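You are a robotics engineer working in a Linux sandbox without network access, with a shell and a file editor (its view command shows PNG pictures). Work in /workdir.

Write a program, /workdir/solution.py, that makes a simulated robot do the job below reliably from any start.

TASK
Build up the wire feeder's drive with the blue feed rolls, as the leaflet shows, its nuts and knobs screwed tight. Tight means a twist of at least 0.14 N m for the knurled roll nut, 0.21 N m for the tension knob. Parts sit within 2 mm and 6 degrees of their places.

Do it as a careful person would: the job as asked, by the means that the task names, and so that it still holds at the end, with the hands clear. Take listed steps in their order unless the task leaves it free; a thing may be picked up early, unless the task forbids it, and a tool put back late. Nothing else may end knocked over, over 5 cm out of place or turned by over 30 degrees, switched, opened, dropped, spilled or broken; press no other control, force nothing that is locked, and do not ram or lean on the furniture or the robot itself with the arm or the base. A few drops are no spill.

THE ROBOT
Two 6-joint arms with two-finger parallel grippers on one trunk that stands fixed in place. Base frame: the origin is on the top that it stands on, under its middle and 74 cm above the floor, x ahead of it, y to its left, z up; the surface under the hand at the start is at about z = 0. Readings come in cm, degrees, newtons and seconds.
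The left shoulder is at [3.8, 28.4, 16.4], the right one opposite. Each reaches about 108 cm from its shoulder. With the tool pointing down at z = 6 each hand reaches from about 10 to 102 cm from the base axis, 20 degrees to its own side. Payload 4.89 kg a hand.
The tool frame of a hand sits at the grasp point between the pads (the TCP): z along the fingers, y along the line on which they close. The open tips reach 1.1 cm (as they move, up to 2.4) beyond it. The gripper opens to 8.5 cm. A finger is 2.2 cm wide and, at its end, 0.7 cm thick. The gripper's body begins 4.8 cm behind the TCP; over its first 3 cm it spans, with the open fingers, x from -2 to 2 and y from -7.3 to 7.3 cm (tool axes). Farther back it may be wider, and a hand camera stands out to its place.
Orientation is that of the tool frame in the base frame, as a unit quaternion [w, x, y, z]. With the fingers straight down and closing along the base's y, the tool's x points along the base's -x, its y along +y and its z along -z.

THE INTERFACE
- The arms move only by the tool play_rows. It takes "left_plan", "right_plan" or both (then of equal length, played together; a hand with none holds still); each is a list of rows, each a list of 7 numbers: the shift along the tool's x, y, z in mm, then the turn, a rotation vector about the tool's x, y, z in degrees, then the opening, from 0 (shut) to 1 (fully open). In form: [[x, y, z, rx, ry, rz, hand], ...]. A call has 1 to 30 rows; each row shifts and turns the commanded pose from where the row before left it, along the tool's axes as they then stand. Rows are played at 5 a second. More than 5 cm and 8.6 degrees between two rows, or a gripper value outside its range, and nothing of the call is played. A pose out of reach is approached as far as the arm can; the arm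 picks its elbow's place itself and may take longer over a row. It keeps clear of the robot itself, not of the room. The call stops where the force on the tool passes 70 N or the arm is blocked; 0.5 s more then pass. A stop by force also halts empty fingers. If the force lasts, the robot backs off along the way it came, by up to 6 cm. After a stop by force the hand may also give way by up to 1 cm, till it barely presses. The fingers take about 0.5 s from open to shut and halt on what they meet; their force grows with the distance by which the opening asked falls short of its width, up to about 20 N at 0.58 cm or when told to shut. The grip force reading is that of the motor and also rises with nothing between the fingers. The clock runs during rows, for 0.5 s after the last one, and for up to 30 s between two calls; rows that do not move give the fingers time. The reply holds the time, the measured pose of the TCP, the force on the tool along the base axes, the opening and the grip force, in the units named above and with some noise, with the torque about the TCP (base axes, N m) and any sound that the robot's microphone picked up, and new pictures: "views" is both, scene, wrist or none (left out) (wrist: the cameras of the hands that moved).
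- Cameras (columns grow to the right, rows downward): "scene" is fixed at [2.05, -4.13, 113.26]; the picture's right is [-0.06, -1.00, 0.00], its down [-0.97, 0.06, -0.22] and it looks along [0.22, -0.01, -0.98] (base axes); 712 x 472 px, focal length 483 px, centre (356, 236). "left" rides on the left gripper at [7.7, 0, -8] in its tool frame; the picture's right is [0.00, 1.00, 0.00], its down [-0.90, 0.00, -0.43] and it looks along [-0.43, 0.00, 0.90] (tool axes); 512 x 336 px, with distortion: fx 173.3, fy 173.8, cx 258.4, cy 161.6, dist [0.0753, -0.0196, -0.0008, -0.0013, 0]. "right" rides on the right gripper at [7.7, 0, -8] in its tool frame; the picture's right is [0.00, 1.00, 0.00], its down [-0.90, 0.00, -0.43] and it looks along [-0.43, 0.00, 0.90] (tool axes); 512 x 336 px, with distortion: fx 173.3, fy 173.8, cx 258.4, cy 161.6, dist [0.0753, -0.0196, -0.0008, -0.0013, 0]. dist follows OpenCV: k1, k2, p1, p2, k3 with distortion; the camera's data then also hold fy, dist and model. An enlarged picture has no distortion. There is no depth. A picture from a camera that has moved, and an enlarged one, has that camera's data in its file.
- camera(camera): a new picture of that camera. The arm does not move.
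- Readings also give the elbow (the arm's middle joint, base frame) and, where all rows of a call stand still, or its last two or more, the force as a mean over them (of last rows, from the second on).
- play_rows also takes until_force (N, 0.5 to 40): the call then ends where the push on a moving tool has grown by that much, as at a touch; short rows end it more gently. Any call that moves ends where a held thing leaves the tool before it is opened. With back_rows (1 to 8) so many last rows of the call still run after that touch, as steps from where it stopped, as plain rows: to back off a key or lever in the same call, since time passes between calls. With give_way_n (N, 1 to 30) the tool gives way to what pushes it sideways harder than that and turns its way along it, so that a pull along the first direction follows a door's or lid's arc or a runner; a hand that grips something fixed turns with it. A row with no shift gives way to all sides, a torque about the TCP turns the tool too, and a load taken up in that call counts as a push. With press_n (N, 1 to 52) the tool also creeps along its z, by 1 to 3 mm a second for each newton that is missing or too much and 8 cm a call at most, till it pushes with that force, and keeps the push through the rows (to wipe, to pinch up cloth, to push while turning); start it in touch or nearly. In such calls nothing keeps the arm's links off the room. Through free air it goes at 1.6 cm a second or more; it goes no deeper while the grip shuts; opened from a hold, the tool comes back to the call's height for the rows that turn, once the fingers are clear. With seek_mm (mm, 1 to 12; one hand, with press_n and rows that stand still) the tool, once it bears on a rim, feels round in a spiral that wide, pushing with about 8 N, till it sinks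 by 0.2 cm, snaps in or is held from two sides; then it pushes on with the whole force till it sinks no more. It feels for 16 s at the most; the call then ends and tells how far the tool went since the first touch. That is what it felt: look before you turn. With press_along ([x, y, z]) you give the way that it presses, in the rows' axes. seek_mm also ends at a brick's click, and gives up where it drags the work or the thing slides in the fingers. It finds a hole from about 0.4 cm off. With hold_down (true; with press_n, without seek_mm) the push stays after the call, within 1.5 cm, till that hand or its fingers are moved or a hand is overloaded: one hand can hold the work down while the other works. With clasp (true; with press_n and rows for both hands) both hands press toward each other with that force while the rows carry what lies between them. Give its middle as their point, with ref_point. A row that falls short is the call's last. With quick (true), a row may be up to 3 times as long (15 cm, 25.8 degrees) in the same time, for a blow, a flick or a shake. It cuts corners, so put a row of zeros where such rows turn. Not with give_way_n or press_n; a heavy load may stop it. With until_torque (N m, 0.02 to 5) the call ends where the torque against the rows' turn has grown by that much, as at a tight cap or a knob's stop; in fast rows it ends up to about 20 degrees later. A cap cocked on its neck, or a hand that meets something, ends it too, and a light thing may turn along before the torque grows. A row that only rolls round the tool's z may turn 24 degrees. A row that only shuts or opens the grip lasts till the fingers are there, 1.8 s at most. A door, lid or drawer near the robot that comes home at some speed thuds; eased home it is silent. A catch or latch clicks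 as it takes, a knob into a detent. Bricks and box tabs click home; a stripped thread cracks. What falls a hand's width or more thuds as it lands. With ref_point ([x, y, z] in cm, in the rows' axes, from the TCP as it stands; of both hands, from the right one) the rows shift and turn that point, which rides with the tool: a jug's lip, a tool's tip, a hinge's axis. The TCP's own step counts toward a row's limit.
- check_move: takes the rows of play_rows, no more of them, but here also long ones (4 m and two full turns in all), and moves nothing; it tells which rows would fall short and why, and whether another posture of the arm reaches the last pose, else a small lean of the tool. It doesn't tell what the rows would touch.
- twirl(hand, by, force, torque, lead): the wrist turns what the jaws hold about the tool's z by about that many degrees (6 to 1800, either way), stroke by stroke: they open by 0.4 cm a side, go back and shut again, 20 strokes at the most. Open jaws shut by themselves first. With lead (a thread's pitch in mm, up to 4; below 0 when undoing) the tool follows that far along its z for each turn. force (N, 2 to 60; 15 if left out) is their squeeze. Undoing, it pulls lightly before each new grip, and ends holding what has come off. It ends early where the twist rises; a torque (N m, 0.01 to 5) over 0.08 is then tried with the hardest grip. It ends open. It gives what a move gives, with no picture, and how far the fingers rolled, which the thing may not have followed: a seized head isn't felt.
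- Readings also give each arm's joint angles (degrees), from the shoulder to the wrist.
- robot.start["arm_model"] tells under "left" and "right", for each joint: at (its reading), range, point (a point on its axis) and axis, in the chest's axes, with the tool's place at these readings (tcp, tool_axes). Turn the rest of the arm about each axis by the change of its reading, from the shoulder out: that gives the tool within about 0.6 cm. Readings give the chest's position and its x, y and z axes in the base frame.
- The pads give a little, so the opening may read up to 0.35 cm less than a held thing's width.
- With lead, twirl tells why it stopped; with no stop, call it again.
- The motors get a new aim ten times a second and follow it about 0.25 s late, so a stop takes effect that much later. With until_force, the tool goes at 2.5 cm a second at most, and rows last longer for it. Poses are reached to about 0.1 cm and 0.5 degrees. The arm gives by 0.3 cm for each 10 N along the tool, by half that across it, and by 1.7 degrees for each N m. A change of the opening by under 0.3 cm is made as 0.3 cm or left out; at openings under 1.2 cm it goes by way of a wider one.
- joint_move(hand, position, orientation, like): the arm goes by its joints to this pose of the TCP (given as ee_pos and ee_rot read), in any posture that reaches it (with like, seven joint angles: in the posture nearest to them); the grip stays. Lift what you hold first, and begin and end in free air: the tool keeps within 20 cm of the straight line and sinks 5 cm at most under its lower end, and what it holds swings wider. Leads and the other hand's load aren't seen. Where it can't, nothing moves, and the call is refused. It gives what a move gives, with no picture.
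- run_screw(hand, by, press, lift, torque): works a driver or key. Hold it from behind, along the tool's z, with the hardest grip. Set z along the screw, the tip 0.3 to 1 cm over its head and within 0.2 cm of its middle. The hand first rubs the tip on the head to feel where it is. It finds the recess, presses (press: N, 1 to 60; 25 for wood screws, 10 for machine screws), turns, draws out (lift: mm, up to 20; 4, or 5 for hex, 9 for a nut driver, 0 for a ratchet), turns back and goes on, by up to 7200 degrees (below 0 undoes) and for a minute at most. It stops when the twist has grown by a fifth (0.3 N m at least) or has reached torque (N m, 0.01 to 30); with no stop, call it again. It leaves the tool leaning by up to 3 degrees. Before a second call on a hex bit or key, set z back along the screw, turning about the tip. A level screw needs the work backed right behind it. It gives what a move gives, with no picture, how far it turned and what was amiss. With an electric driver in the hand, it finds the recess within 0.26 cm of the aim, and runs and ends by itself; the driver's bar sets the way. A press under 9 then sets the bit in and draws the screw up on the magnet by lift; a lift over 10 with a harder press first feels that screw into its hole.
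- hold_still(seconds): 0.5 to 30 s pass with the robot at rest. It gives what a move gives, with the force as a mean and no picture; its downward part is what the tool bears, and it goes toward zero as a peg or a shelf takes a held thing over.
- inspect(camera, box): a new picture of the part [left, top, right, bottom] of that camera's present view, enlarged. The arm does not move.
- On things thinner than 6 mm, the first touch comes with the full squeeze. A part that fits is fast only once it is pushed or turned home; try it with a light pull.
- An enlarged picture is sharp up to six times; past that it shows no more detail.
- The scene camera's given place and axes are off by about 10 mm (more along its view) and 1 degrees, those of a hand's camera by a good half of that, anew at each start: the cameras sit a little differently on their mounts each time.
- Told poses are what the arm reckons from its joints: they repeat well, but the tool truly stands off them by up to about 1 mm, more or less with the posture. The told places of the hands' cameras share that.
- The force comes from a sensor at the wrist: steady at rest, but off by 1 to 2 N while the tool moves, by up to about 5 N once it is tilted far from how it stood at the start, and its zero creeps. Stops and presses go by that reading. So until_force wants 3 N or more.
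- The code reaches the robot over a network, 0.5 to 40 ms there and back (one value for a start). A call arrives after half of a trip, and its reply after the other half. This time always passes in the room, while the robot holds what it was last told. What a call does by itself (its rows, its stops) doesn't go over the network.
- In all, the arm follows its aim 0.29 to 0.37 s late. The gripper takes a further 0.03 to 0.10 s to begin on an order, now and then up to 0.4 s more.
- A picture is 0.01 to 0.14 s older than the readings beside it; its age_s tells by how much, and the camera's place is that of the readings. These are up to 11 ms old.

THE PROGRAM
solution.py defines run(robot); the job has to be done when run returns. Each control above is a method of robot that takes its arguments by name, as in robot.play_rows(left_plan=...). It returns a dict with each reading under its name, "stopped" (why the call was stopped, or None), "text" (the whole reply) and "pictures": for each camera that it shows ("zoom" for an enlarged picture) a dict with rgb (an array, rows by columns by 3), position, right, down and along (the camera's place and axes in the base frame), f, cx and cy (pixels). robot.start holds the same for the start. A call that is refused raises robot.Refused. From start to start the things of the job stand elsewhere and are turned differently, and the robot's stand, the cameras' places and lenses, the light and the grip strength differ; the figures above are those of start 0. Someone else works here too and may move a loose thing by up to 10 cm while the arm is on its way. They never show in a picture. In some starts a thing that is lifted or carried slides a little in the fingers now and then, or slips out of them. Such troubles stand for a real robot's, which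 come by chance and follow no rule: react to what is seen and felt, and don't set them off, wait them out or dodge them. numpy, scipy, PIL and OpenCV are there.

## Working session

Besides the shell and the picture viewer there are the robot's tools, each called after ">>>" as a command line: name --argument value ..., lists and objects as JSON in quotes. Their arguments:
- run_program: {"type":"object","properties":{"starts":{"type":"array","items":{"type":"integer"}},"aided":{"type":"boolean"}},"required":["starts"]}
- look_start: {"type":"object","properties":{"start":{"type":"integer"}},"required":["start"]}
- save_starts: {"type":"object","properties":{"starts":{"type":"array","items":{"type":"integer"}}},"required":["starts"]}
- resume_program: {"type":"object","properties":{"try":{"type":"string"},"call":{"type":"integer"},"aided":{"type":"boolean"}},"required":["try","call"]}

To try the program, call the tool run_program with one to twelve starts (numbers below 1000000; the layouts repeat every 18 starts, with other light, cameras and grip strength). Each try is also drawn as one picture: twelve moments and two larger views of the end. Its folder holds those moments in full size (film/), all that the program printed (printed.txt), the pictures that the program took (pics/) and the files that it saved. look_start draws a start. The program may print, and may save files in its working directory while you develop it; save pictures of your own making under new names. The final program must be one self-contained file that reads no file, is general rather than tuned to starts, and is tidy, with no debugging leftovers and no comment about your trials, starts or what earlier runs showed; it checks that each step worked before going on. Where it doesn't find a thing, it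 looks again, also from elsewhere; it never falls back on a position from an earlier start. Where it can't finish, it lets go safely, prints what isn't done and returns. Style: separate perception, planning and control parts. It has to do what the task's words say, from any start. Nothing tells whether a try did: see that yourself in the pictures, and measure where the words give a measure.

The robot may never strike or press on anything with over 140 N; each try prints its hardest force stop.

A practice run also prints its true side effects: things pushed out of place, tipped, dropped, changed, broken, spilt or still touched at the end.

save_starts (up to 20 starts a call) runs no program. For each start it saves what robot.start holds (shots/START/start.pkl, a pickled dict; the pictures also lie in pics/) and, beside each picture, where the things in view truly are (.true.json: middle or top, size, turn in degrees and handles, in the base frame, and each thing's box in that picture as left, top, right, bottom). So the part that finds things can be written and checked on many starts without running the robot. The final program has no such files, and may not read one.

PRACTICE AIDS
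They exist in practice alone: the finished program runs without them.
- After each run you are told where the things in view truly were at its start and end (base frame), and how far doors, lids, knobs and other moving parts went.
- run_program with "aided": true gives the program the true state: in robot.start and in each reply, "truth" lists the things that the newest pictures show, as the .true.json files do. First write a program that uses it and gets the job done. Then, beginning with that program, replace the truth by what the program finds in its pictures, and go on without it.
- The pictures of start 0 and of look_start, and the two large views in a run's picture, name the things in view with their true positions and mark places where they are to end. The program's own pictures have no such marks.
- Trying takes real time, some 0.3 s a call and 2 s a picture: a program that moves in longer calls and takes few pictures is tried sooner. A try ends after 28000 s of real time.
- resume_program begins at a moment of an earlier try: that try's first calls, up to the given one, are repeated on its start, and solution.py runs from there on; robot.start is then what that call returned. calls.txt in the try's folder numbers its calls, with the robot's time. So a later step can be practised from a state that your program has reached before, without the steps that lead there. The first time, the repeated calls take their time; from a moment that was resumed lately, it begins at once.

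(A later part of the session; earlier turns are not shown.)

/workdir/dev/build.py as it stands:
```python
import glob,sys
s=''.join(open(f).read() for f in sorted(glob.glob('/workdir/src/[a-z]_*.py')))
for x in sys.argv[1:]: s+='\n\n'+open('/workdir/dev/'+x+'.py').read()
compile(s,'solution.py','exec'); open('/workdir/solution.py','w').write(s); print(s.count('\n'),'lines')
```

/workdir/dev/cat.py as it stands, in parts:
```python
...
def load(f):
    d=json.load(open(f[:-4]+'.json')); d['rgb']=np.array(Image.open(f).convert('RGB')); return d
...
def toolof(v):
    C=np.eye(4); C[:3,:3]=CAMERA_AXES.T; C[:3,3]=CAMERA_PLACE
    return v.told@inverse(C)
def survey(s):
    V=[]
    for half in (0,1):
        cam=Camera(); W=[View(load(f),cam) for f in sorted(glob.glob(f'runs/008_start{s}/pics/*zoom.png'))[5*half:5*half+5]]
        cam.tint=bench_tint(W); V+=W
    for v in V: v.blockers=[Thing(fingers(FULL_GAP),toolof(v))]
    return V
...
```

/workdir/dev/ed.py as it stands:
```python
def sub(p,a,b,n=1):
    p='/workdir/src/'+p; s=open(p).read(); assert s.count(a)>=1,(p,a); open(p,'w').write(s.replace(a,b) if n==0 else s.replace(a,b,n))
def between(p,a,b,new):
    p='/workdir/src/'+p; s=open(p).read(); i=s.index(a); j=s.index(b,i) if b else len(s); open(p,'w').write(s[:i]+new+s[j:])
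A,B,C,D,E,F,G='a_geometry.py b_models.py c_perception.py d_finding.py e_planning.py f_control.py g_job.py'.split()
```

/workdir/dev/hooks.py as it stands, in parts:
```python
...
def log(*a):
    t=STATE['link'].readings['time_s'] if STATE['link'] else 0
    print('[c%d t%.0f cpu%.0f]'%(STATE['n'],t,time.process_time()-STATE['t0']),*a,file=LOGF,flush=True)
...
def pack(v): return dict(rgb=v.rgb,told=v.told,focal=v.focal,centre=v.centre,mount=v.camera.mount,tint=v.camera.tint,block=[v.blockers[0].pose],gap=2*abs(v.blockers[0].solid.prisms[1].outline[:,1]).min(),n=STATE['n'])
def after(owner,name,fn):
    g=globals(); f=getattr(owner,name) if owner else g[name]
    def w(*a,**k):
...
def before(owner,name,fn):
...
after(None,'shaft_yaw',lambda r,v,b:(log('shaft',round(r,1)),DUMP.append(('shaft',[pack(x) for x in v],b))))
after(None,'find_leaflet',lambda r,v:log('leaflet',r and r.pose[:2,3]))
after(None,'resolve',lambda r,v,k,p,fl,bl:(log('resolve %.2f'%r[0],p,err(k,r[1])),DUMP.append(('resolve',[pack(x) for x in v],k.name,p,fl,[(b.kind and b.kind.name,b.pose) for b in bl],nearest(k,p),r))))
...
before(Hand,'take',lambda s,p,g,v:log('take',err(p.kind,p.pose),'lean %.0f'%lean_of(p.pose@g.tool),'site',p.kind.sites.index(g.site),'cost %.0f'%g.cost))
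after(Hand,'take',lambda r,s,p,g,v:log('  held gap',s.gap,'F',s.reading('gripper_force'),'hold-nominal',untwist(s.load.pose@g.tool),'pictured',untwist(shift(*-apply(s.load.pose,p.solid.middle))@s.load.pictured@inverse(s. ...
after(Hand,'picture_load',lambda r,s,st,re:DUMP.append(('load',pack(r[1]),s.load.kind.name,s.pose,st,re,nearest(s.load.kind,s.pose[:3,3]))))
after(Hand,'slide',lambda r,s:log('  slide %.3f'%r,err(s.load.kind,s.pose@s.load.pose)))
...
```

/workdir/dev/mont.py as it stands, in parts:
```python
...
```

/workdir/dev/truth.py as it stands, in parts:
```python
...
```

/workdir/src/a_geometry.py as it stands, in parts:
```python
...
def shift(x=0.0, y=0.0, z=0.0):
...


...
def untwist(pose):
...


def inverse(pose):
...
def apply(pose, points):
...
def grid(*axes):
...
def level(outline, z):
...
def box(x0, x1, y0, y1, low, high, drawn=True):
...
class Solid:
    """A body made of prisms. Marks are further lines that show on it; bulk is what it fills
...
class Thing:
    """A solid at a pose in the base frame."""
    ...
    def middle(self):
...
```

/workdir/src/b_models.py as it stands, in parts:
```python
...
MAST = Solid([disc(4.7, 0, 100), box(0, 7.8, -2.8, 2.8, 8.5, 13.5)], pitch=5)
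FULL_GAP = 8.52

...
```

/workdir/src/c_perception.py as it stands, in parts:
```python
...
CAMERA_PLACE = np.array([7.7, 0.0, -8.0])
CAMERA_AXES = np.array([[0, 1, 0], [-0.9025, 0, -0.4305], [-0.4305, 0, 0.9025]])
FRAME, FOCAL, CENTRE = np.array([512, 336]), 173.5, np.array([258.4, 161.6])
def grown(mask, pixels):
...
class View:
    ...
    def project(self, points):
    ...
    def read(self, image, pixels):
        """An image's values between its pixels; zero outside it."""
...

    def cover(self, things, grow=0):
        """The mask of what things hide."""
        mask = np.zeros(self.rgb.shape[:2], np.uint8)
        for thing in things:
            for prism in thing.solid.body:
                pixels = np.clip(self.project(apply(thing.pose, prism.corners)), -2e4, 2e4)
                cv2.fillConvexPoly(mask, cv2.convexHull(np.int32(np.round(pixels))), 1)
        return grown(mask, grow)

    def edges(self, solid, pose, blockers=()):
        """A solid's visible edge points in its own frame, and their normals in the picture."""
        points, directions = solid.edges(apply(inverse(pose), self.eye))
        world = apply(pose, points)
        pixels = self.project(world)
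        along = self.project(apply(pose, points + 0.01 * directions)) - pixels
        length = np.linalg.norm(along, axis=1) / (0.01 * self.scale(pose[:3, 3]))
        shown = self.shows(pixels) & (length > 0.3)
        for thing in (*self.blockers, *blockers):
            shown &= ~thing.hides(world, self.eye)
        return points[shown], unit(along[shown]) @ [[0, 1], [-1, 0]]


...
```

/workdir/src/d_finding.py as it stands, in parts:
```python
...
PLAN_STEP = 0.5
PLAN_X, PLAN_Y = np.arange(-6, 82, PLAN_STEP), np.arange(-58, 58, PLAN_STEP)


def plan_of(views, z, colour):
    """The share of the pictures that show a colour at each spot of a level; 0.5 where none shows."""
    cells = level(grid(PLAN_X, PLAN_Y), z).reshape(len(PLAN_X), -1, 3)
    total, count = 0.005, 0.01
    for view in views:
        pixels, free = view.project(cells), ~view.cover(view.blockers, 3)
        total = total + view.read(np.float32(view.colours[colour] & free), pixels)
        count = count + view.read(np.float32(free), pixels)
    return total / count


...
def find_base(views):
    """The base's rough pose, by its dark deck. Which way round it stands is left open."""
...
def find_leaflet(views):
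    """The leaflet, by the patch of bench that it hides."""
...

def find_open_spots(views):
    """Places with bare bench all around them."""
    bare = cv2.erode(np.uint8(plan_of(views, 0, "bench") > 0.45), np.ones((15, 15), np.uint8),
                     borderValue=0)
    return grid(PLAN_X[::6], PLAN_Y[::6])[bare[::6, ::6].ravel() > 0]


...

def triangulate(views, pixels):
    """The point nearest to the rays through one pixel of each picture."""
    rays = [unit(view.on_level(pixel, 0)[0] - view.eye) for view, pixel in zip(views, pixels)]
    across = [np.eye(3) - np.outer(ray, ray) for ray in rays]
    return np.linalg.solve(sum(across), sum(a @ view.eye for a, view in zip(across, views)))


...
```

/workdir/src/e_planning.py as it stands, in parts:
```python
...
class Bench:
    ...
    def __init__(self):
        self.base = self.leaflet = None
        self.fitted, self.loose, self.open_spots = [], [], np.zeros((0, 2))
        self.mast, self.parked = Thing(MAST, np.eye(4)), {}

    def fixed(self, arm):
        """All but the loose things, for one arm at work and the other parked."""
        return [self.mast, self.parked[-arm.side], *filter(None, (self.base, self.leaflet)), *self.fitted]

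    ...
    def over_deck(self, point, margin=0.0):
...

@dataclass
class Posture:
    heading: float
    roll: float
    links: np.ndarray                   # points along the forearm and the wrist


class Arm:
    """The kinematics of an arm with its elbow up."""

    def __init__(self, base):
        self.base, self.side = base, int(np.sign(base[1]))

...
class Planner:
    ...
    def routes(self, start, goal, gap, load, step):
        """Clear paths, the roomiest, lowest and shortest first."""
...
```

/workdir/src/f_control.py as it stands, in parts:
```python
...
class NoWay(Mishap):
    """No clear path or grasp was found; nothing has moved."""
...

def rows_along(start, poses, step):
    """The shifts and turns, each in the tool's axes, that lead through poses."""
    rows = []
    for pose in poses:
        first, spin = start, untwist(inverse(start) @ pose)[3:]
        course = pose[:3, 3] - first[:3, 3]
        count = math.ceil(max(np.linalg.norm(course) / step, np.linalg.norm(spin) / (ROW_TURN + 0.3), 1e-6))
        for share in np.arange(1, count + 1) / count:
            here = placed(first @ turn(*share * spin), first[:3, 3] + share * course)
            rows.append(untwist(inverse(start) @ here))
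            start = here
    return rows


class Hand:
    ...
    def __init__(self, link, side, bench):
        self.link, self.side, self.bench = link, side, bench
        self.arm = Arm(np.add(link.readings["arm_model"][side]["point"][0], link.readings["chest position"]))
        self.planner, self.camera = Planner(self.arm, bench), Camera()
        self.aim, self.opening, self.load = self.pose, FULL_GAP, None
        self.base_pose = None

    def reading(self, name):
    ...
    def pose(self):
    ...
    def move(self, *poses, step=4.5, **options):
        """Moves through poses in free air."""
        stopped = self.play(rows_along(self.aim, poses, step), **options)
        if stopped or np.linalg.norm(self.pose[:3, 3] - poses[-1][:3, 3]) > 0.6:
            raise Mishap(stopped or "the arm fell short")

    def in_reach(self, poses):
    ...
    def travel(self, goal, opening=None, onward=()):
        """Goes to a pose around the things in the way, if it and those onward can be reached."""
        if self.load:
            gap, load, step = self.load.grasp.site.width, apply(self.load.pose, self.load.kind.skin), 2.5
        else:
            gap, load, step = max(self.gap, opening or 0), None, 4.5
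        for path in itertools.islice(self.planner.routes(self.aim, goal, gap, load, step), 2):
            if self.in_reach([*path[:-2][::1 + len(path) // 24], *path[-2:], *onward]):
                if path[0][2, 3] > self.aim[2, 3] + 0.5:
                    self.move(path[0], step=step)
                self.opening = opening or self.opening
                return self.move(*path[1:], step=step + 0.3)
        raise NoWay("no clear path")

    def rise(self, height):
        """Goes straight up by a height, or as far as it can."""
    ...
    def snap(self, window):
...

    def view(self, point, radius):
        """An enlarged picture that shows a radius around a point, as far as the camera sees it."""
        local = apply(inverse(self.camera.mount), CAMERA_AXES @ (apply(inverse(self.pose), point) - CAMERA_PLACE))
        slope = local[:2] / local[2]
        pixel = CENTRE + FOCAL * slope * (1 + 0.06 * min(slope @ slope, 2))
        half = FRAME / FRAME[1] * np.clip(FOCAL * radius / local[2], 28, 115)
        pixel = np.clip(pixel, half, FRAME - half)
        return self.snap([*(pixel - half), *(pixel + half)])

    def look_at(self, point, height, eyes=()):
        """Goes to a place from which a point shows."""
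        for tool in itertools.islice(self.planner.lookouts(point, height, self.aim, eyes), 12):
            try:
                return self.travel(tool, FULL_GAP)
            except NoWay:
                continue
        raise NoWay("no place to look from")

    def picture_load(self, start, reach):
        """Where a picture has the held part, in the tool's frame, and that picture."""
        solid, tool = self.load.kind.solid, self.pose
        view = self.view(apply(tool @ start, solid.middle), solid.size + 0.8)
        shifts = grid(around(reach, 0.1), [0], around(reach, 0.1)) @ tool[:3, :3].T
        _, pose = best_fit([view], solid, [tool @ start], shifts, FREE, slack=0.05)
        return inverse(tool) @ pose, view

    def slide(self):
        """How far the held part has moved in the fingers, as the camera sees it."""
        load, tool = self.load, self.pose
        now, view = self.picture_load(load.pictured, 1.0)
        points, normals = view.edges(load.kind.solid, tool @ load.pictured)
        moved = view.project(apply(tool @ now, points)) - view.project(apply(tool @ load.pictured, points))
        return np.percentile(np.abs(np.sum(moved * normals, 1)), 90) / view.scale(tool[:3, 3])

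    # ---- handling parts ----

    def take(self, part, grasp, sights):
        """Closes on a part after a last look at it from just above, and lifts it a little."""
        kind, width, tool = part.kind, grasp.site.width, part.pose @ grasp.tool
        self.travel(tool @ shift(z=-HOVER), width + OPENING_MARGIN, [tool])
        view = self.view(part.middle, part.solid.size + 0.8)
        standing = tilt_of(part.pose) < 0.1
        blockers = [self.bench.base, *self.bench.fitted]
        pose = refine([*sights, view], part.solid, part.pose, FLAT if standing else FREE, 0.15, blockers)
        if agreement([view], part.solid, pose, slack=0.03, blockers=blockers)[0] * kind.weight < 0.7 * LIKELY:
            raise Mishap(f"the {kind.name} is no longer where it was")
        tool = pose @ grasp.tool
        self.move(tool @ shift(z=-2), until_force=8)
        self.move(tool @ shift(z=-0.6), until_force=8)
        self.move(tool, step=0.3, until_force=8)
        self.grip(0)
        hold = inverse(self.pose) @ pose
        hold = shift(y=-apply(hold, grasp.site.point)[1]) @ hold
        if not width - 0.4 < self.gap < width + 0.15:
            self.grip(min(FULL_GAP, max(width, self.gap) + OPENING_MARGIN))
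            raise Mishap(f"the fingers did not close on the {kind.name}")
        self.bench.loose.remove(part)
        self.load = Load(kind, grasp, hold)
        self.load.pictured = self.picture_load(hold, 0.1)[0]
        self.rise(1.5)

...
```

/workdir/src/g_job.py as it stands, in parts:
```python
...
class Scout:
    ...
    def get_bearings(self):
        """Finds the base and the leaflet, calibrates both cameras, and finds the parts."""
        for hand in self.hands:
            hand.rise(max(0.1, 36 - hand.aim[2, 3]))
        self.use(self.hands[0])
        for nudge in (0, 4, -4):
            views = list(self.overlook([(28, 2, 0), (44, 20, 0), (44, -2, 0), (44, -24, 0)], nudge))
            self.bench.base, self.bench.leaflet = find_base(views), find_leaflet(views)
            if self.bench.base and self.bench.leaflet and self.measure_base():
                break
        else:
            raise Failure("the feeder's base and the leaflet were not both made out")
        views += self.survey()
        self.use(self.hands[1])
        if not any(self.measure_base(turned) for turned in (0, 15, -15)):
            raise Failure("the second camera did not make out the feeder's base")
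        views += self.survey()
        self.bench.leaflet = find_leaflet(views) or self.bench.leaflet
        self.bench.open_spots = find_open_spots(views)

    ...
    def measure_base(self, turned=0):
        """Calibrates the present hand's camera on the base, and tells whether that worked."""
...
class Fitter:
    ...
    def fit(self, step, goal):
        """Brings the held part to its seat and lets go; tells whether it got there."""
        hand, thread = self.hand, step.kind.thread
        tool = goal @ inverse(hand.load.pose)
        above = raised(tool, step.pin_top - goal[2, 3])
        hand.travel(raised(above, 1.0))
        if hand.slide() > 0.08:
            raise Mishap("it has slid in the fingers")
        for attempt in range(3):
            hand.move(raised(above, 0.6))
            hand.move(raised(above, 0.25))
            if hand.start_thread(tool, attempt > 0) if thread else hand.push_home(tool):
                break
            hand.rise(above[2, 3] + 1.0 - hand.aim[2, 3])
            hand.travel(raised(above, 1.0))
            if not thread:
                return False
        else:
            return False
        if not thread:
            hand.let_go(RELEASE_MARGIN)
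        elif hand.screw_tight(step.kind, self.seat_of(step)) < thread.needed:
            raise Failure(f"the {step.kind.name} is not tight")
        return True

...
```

View /workdir/runs/024_start4/film.png

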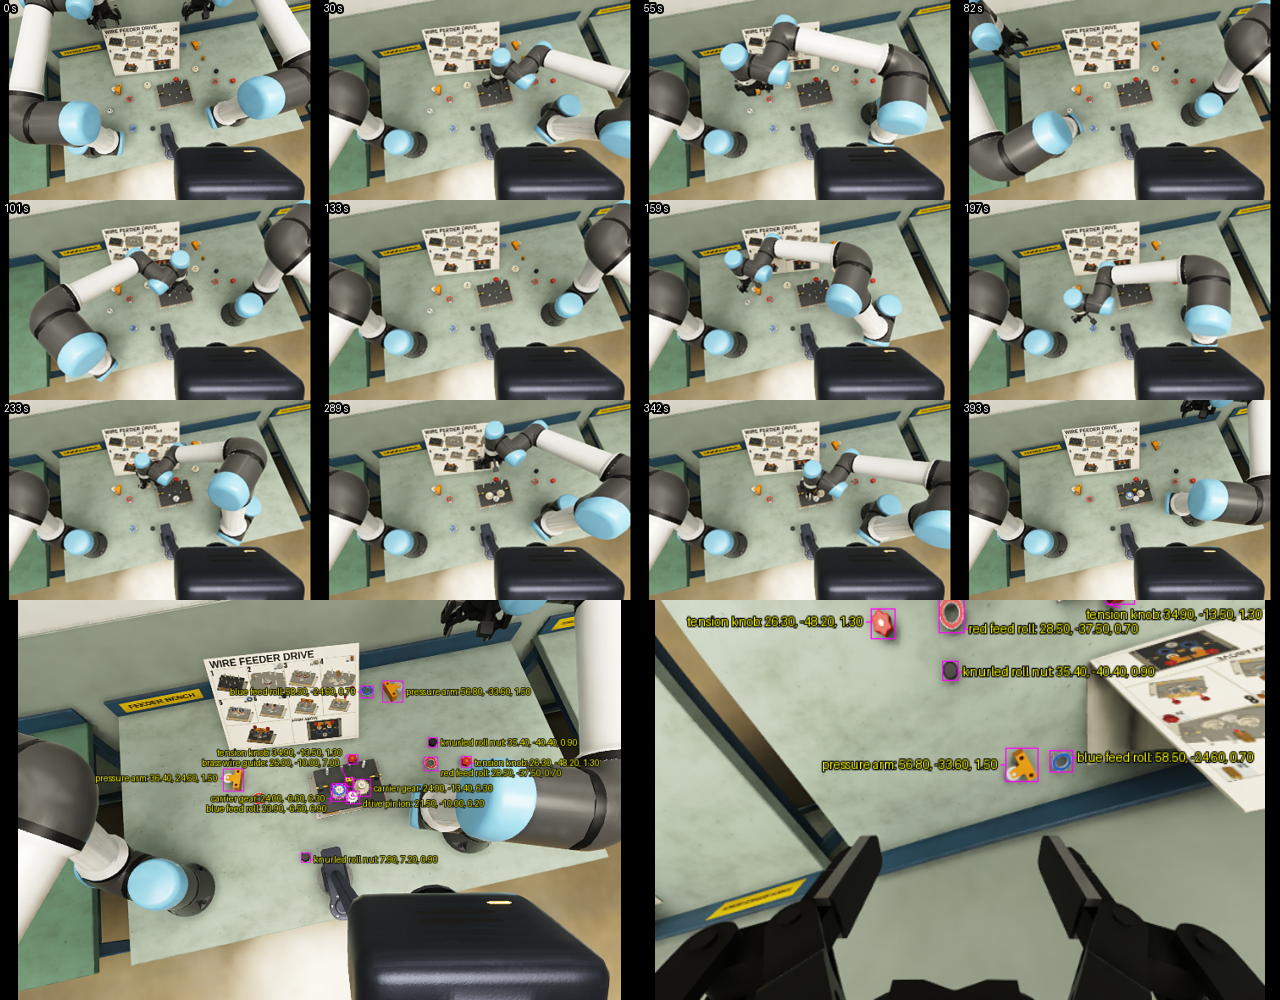

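```bash
cd /workdir && grep -h "MISHAP Mishap stopped" runs/024_start[24]/log.txt | sed 's/.*measured one//' | head -8; cat > dev/t7.py <<'E'
from cat import *
ims=[]
for s in (2,4):
    v=load(f'../shots/{s}/pics/000_scene.png'); ims.append(v['rgb'])
cv2.imwrite('../out/a.png',np.hstack(ims)[...,::-1])
E
cd dev; python3 t7.py; ls ../runs/024_start4/pics | head -12; sed -n 368,374p ../runs/024_start4/calls.txt
```

```text
 [69.93 21.28 23.92] gap 8.47
 [69.84 21.27 23.28] gap 8.47
 [69.83 21.26 24.69] gap 8.47
 [69.8  21.18 22.89] gap 8.47
 [69.79 21.28 18.05] gap 8.47
 [69.77 21.28 15.61] gap 8.47
 [ 64.6  -24.86  15.16] gap 8.53
 [ 64.64 -24.91  18.38] gap 8.53
000_left.json
000_left.png
000_right.json
000_right.png
000_scene.json
000_scene.png
010_zoom.json
010_zoom.png
014_zoom.json
014_zoom.png
017_zoom.json
017_zoom.png
368 357.8 s inspect
369 357.8 s inspect
370 358.4 s check_move
371 362.2 s play_rows
372 363.4 s play_rows
373 363.5 s check_move
374 364.4 s play_rows
```

View /workdir/out/a.png

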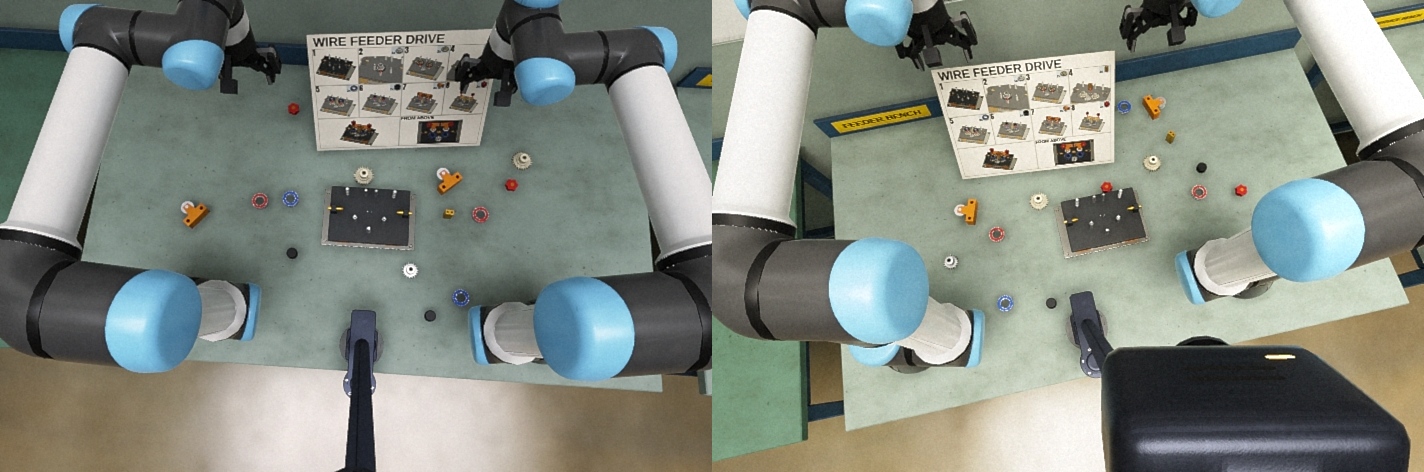

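```bash
cd /workdir && cat > dev/t7.py <<'E'
from cat import *
ims=[]
X,Y=np.arange(-15,95,.25),np.arange(-85,85,.25)
for s in (2,4):
    V=survey(s); cells=level(grid(X,Y),0).reshape(len(X),-1,3); tot=0;cnt=0
    for v in V:
        px=v.project(cells); free=~v.cover(v.blockers,3)
        tot=tot+v.read(np.float32(v.rgb*free[...,None]),px); cnt=cnt+v.read(np.float32(free),px)
    im=np.uint8(tot/(cnt[...,None]+1e-3))
    for x in range(-10,95,10): im[int((x+15)*4),::6]=255
    ims.append(im[::-1,::-1].copy())
    print([np.round(toolof(v)[:3,3]).tolist() for v in V])
W=survey(4)
top=np.hstack(ims); bot=np.hstack([cv2.resize(W[i].rgb,(453,297)) for i in (1,3,4)]); 
cv2.imwrite('../out/a.png',np.vstack([top[:,:1359],bot])[...,::-1])
E
cd dev; python3 t7.py
```

```text
Traceback (most recent call last):
  File "/workdir/dev/t7.py", line 5, in <module>
    V=survey(s); cells=level(grid(X,Y),0).reshape(len(X),-1,3); tot=0;cnt=0
  File "/workdir/dev/cat.py", line 23, in survey
    cam.tint=bench_tint(W); V+=W
             ~~~~~~~~~~^^^
  File "<string>", line 616, in bench_tint
ValueError: need at least one array to concatenate
```

```bash
cd /workdir && ls -d runs/00[789]*; sed -i 's#runs/008_start{s}#/workdir/runs/008_start{s}#' dev/cat.py; cd dev; python3 t7.py
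```

```text
runs/007_start0
runs/008_start0
runs/008_start1
runs/008_start13
runs/008_start16
runs/008_start17
runs/008_start3
runs/008_start4
runs/008_start8
runs/008_start9
runs/009_start0Traceback (most recent call last):
  File "/workdir/dev/t7.py", line 5, in <module>
    V=survey(s); cells=level(grid(X,Y),0).reshape(len(X),-1,3); tot=0;cnt=0
  File "/workdir/dev/cat.py", line 23, in survey
    cam.tint=bench_tint(W); V+=W
             ~~~~~~~~~~^^^
  File "<string>", line 616, in bench_tint
    return _nx.concatenate(arrs, 0, dtype=dtype, casting=casting)
           ~~~~~~~~~~~~~~~^^^^^^^^^^^^^^^^^^^^^^^^^^^^^^^^^^^^^^^
ValueError: need at least one array to concatenate
```

```bash
cd /workdir/dev && sed -i 's/for s in (2,4):/for s in (3,4):/' t7.py && python3 t7.py
```

```text
[[46.0, -33.0, 34.0], [46.0, -2.0, 34.0], [28.0, 2.0, 34.0], [27.0, 30.0, 34.0], [22.0, 18.0, 34.0], [46.0, 33.0, 33.0], [46.0, 2.0, 33.0], [28.0, -2.0, 34.0], [27.0, -30.0, 33.0], [22.0, -18.0, 33.0]]
[[46.0, -33.0, 34.0], [46.0, -2.0, 34.0], [28.0, 2.0, 34.0], [27.0, 30.0, 34.0], [22.0, 18.0, 34.0], [46.0, 33.0, 34.0], [46.0, 2.0, 34.0], [28.0, -2.0, 34.0], [27.0, -30.0, 34.0], [22.0, -18.0, 34.0]]
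```

View /workdir/out/a.png

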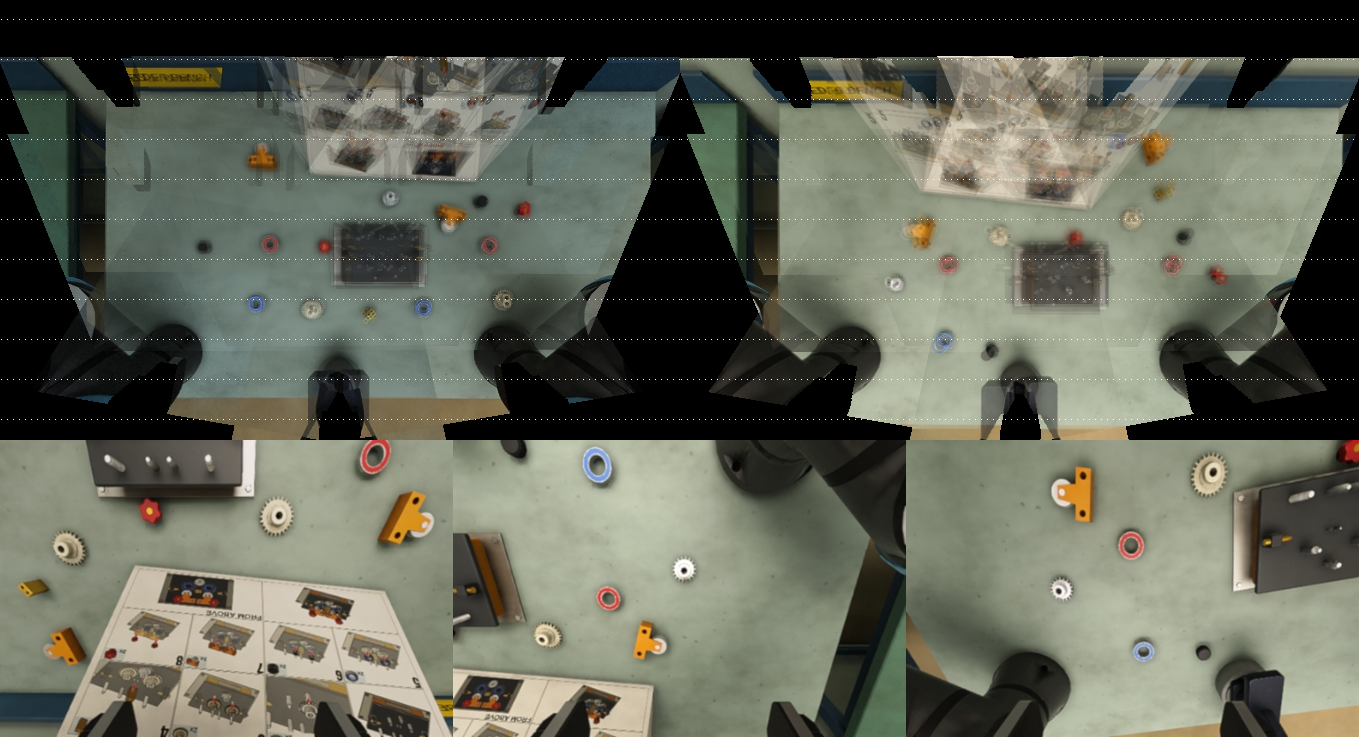

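```bash
cd /workdir && for f in runs/024_*/log.txt; do grep -B3 "has slid" $f | grep -E "take|slide" | cut -d']' -f2- | cut -c1-150; done; cat > dev/t7.py <<'E'
from cat import *
ims=[cv2.resize(load(f'../shots/{s}/pics/000_scene.png')['rgb'],(320,212),interpolation=cv2.INTER_AREA) for s in range(18)]+[np.zeros((212,320,3),np.uint8)]*2
cv2.imwrite('../out/a.png',np.vstack([np.hstack(ims[i:i+5]) for i in range(0,20,5)])[...,::-1])
E
cd dev; python3 t7.py
```

```text
 take pressure arm at [43.35 -3.48  1.5 ] tilt 0 yaw -33.5 | true d[0.15 0.02 0.  ] tilt 0 yaw -34.0 lean 0 site 1 cost 0
   slide 0.082 pressure arm at [33.82 13.36 11.31] tilt 0 yaw -89.6 | true d[ 0.12 -0.04  0.01] tilt 0 yaw -89.0
 take pressure arm at [ 42.28 -18.42   1.5 ] tilt 0 yaw 130.3 | true d[-0.02  0.08  0.  ] tilt 0 yaw 130.0 lean 0 site 0 cost 0
   slide 0.133 pressure arm at [33.9   3.52 11.25] tilt 0 yaw -90.3 | true d[-0.   -0.08  0.05] tilt 0 yaw -90.0
   slide 0.090 tension knob at [35.49 -5.58 11.11] tilt 0 yaw 46.2 | true d[-0.01  0.02 -0.09] tilt 1 yaw 46.0
 take drive pinion at [ 45.22 -12.52   1.19] tilt 0 yaw 7.0 | true d[ 0.02 -0.02 -0.01] tilt 0 yaw 127.0 lean 0 site 0 cost 0
   slide 0.188 drive pinion at [26.46 -9.93  9.82] tilt 0 yaw 31.1 | true d[ 0.06 -0.03  0.32] tilt 0 yaw 151.0
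 take carrier gear at [17.33  6.94  1.31] tilt 0 yaw 9.1 | true d[-0.07  0.04  0.01] tilt 0 yaw -51.0 lean 0 site 0 cost 0
   slide 0.104 carrier gear at [29.03 -6.62 10.73] tilt 0 yaw 3.7 | true d[ 0.03 -0.02 -0.07] tilt 0 yaw -56.0
 take pressure arm at [42.12 17.05  1.51] tilt 1 yaw 89.6 | true d[-0.08  0.05  0.01] tilt 0 yaw 90.0 lean 1 site 1 cost 0
   slide 0.125 pressure arm at [ 33.81 -13.41  11.22] tilt 0 yaw -89.8 | true d[ 0.01 -0.11  0.02] tilt 0 yaw -90.0
 take tension knob at [32.79  3.83  1.25] tilt 1 yaw 24.4 | true d[-0.11  0.03 -0.05] tilt 0 yaw 24.0 lean 1 site 0 cost 0
   slide 0.107 tension knob at [35.5  -4.3  11.01] tilt 0 yaw 125.2 | true d[-0.    0.   -0.09] tilt 1 yaw 126.0
 take drive pinion at [29.24 31.13  1.19] tilt 1 yaw 2.2 | true d[-0.06  0.03 -0.01] tilt 0 yaw -58.0 lean 1 site 0 cost 0
   slide 0.086 drive pinion at [21.31 -9.96  9.59] tilt 0 yaw 29.0 | true d[ 0.01 -0.06 -0.01] tilt 1 yaw -31.0
```

View /workdir/out/a.png

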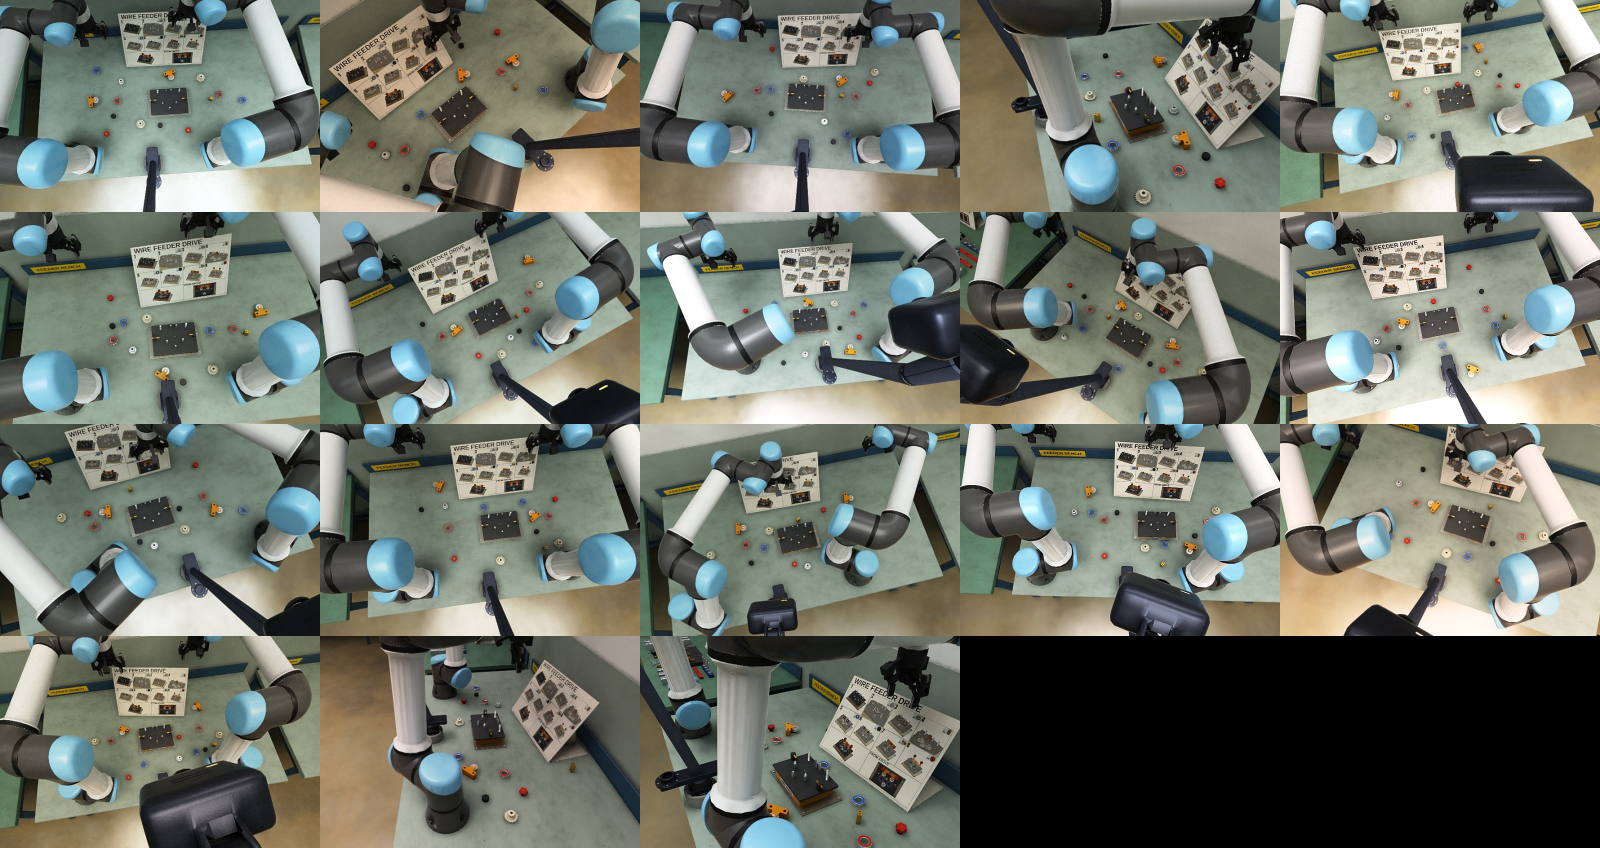

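```bash
cd /workdir && cat > /tmp/e.py <<'E'
exec(open('dev/ed.py').read())
sub(B,'''FULL_GAP = 8.52''','''WALL = Solid([box(0, 20, -90, 90, 0, 100, drawn=False)])
FULL_GAP = 8.52''')
between(C,'''    def cover(self''','''    def edges(self''','''    def cover(self, things, grow=0):
        """The mask of what things hide."""
        mask = np.zeros(self.rgb.shape[:2], np.uint8)
        for thing in things:
            for prism in thing.solid.body:
                corners = apply(thing.pose, prism.corners)
                depths = apply(inverse(self.pose), corners)[:, 2:] - 2
                ahead = depths[:, 0] > 0
                if ahead.any():
                    shares = (depths[ahead] / (depths[ahead] - depths[~ahead].T))[..., None]
                    cuts = corners[ahead, None] * (1 - shares) + corners[~ahead] * shares
                    pixels = self.project(np.vstack([corners[ahead], cuts.reshape(-1, 3)]))
                    cv2.fillConvexPoly(mask, cv2.convexHull(np.int32(np.round(pixels))), 1)
        return grown(mask, grow)

''')
sub(D,'np.arange(-6, 82, PLAN_STEP)','np.arange(-6, 90, PLAN_STEP)')
sub(D,'def plan_of(views, z, colour):','def plan_of(views, z, colour, screens=()):')
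sub(D,'~view.cover(view.blockers, 3)\n        total','~view.cover([*view.blockers, *screens], 3)\n        total')
sub(D,'''def find_open_spots''','''def find_wall(views, leaflet):
    """The wall, taken to stand where the bench is last seen beyond the leaflet's middle."""
    widths = np.sum(plan_of(views, 0, "bench", [leaflet]) > 0.6, 1) * PLAN_STEP
    beyond = (PLAN_X > leaflet.middle[0]) & (widths < 8)
    return Thing(WALL, shift(PLAN_X[beyond].min(initial=PLAN_X[-1])))


def find_open_spots''')
sub(D,'''def triangulate''','''def displacement(view, before, part):
    """How far a part, given as it was in an earlier picture, has moved across the view."""
    scale = before.scale(part.middle)
    reach = round(0.9 * scale)
    shown = before.cover([part], 2) & ~before.cover(before.blockers, 0.15 * scale)
    padded = np.pad(view.ridges, ((reach, reach), (reach, reach), (0, 0)))
    match = cv2.matchTemplate(padded, before.ridges * shown[..., None], cv2.TM_CCORR)
    return np.linalg.norm(np.subtract(np.unravel_index(match.argmax(), match.shape), reach)) / scale


def triangulate''')
sub(E,'self.base = self.leaflet = None','self.base = self.leaflet = self.wall = None')
sub(E,'''        return [self.mast, self.parked[-arm.side], *filter(None, (self.base, self.leaflet)), *self.fitted]''','''        found = filter(None, (self.base, self.leaflet, self.wall))
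        return [self.mast, self.parked[-arm.side], *found, *self.fitted]''')
sub(G,'''            if self.bench.base and self.bench.leaflet and self.measure_base():
                break
''','''            if self.bench.base and self.bench.leaflet:
                self.bench.wall = find_wall(views, self.bench.leaflet)
                if self.measure_base():
                    break
''')
sub(G,'''        self.bench.open_spots = find''','''        self.bench.wall = find_wall(views, self.bench.leaflet)
        self.bench.open_spots = find''')
sub(G,'hand.slide() > 0.08','hand.slide() > 0.1')
between(F,'''@dataclass
class Load''','''def rows_along''','''@dataclass
class Load:
    """A part in the hand: its pose in the tool's frame, and how it looked when it was taken."""
    kind: Kind
    grasp: Grasp
    pose: np.ndarray
    window: list
    picture: View
    pictured: Thing


''')
between(F,'''    def view(self''','''    def look_at''','''    def window(self, point, radius):
        """The box of the camera's view that shows a radius around a point, as far as it can."""
        local = apply(inverse(self.camera.mount), CAMERA_AXES @ (apply(inverse(self.pose), point) - CAMERA_PLACE))
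        slope = local[:2] / local[2]
        pixel = CENTRE + FOCAL * slope * (1 + 0.06 * min(slope @ slope, 2))
        half = FRAME / FRAME[1] * np.clip(FOCAL * radius / local[2], 28, 115)
        pixel = np.clip(pixel, half, FRAME - half)
        return [*(pixel - half), *(pixel + half)]

    def view(self, point, radius):
        return self.snap(self.window(point, radius))

''')
between(F,'''    def picture_load''','''    # ---- handling parts''','''    def slide(self):
        """How far the held part has moved in the fingers, as the camera sees it."""
        return displacement(self.snap(self.load.window), self.load.picture, self.load.pictured)

''')
sub(F,'''        self.load = Load(kind, grasp, hold)
        self.load.pictured = self.picture_load(hold, 0.1)[0]
''','''        held = Thing(kind.solid, self.pose @ hold)
        window = self.window(held.middle, kind.solid.size + 1.2)
        self.load = Load(kind, grasp, hold, window, self.snap(window), held)
''')
sub(F,'''        self.base_pose = None
''','''        self.base_pose, self.barred = None, []
''')
sub(F,'''        for path in itertools.islice(self.planner.routes(self.aim, goal, gap, load, step), 2):
            if self.in_reach([*path[:-2][::1 + len(path) // 24], *path[-2:], *onward]):
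                if path[0][2, 3] > self.aim[2, 3] + 0.5:
                    self.move(path[0], step=step)
                self.opening = opening or self.opening
                return self.move(*path[1:], step=step + 0.3)
        raise NoWay("no clear path")
''','''        for path in itertools.islice(self.planner.routes(self.aim, goal, gap, load, step), 2):
            if (all(np.linalg.norm(pose[:3, 3] - spot) > 4 for pose in path[2:] for spot in self.barred)
                    and self.in_reach([*path[:-2][::1 + len(path) // 24], *path[-2:], *onward])):
                if path[0][2, 3] > self.aim[2, 3] + 0.5:
                    self.move(path[0], step=step)
                self.opening = opening or self.opening
                return self.move(*path[1:], step=step + 0.3)
        raise NoWay("no clear path")
''')
sub(F,'''        if stopped or np.linalg.norm(self.pose[:3, 3] - poses[-1][:3, 3]) > 0.6:
''','''        if stopped and not options and not self.bench.over_deck(self.pose[:3, 3], 2):
            self.barred.append(self.pose[:3, 3])
        if stopped or np.linalg.norm(self.pose[:3, 3] - poses[-1][:3, 3]) > 0.6:
''')
p='/workdir/dev/hooks.py'; s=open(p).read()
import re
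s=s.replace(""",'pictured',untwist(shift(*-apply(s.load.pose,p.solid.middle))@s.load.pictured@inverse(s.load.pose)@shift(*apply(s.load.pose,p.solid.middle)))))""","))")
s='\n'.join(l for l in s.split('\n') if "'picture_load'" not in l)
s=s.replace("after(None,'find_leaflet'","after(None,'find_wall',lambda r,v,l:log('wall',r.pose[0,3]))\nafter(None,'displacement',lambda r,v,b,p:DUMP.append(('slide',pack(v),pack(b),p.pose,r)))\nafter(None,'find_leaflet'")
open(p,'w').write(s)
E
python3 /tmp/e.py; cat > dev/t7.py <<'E'
from cat import *
for s in (0,1,3,4,8,9,13,16,17):
    V=survey(s); L=find_leaflet(V); print(s,L.middle[:2],find_wall(V,L).pose[0,3],find_wall(V[:3],L).pose[0,3], find_base(V).pose[:2,3])
E
cd dev; python3 t7.py; cd ..; python3 dev/build.py hooks
```

```text
0 [63.01 -9.48] 73.5 74.0 [ 28. -10.]
1 [61.65 17.61] 73.0 73.0 [29. 11.]
3 [ 60.62 -13.77] 72.0 71.5 [29.  -9.5]
4 [54.69  2.39] 69.0 68.0 [ 25. -10.]
8 [56.01  1.6 ] 69.0 69.0 [24.  0.]
9 [55.66 12.2 ] 67.5 67.5 [24.5  0. ]
13 [ 57.23 -13.82] 73.5 73.5 [ 29. -15.]
16 [54.35 -1.42] 68.0 68.0 [24.  0.]
17 [ 59.39 -12.08] 73.5 73.0 [29.  -9.5]
2145 lines
```

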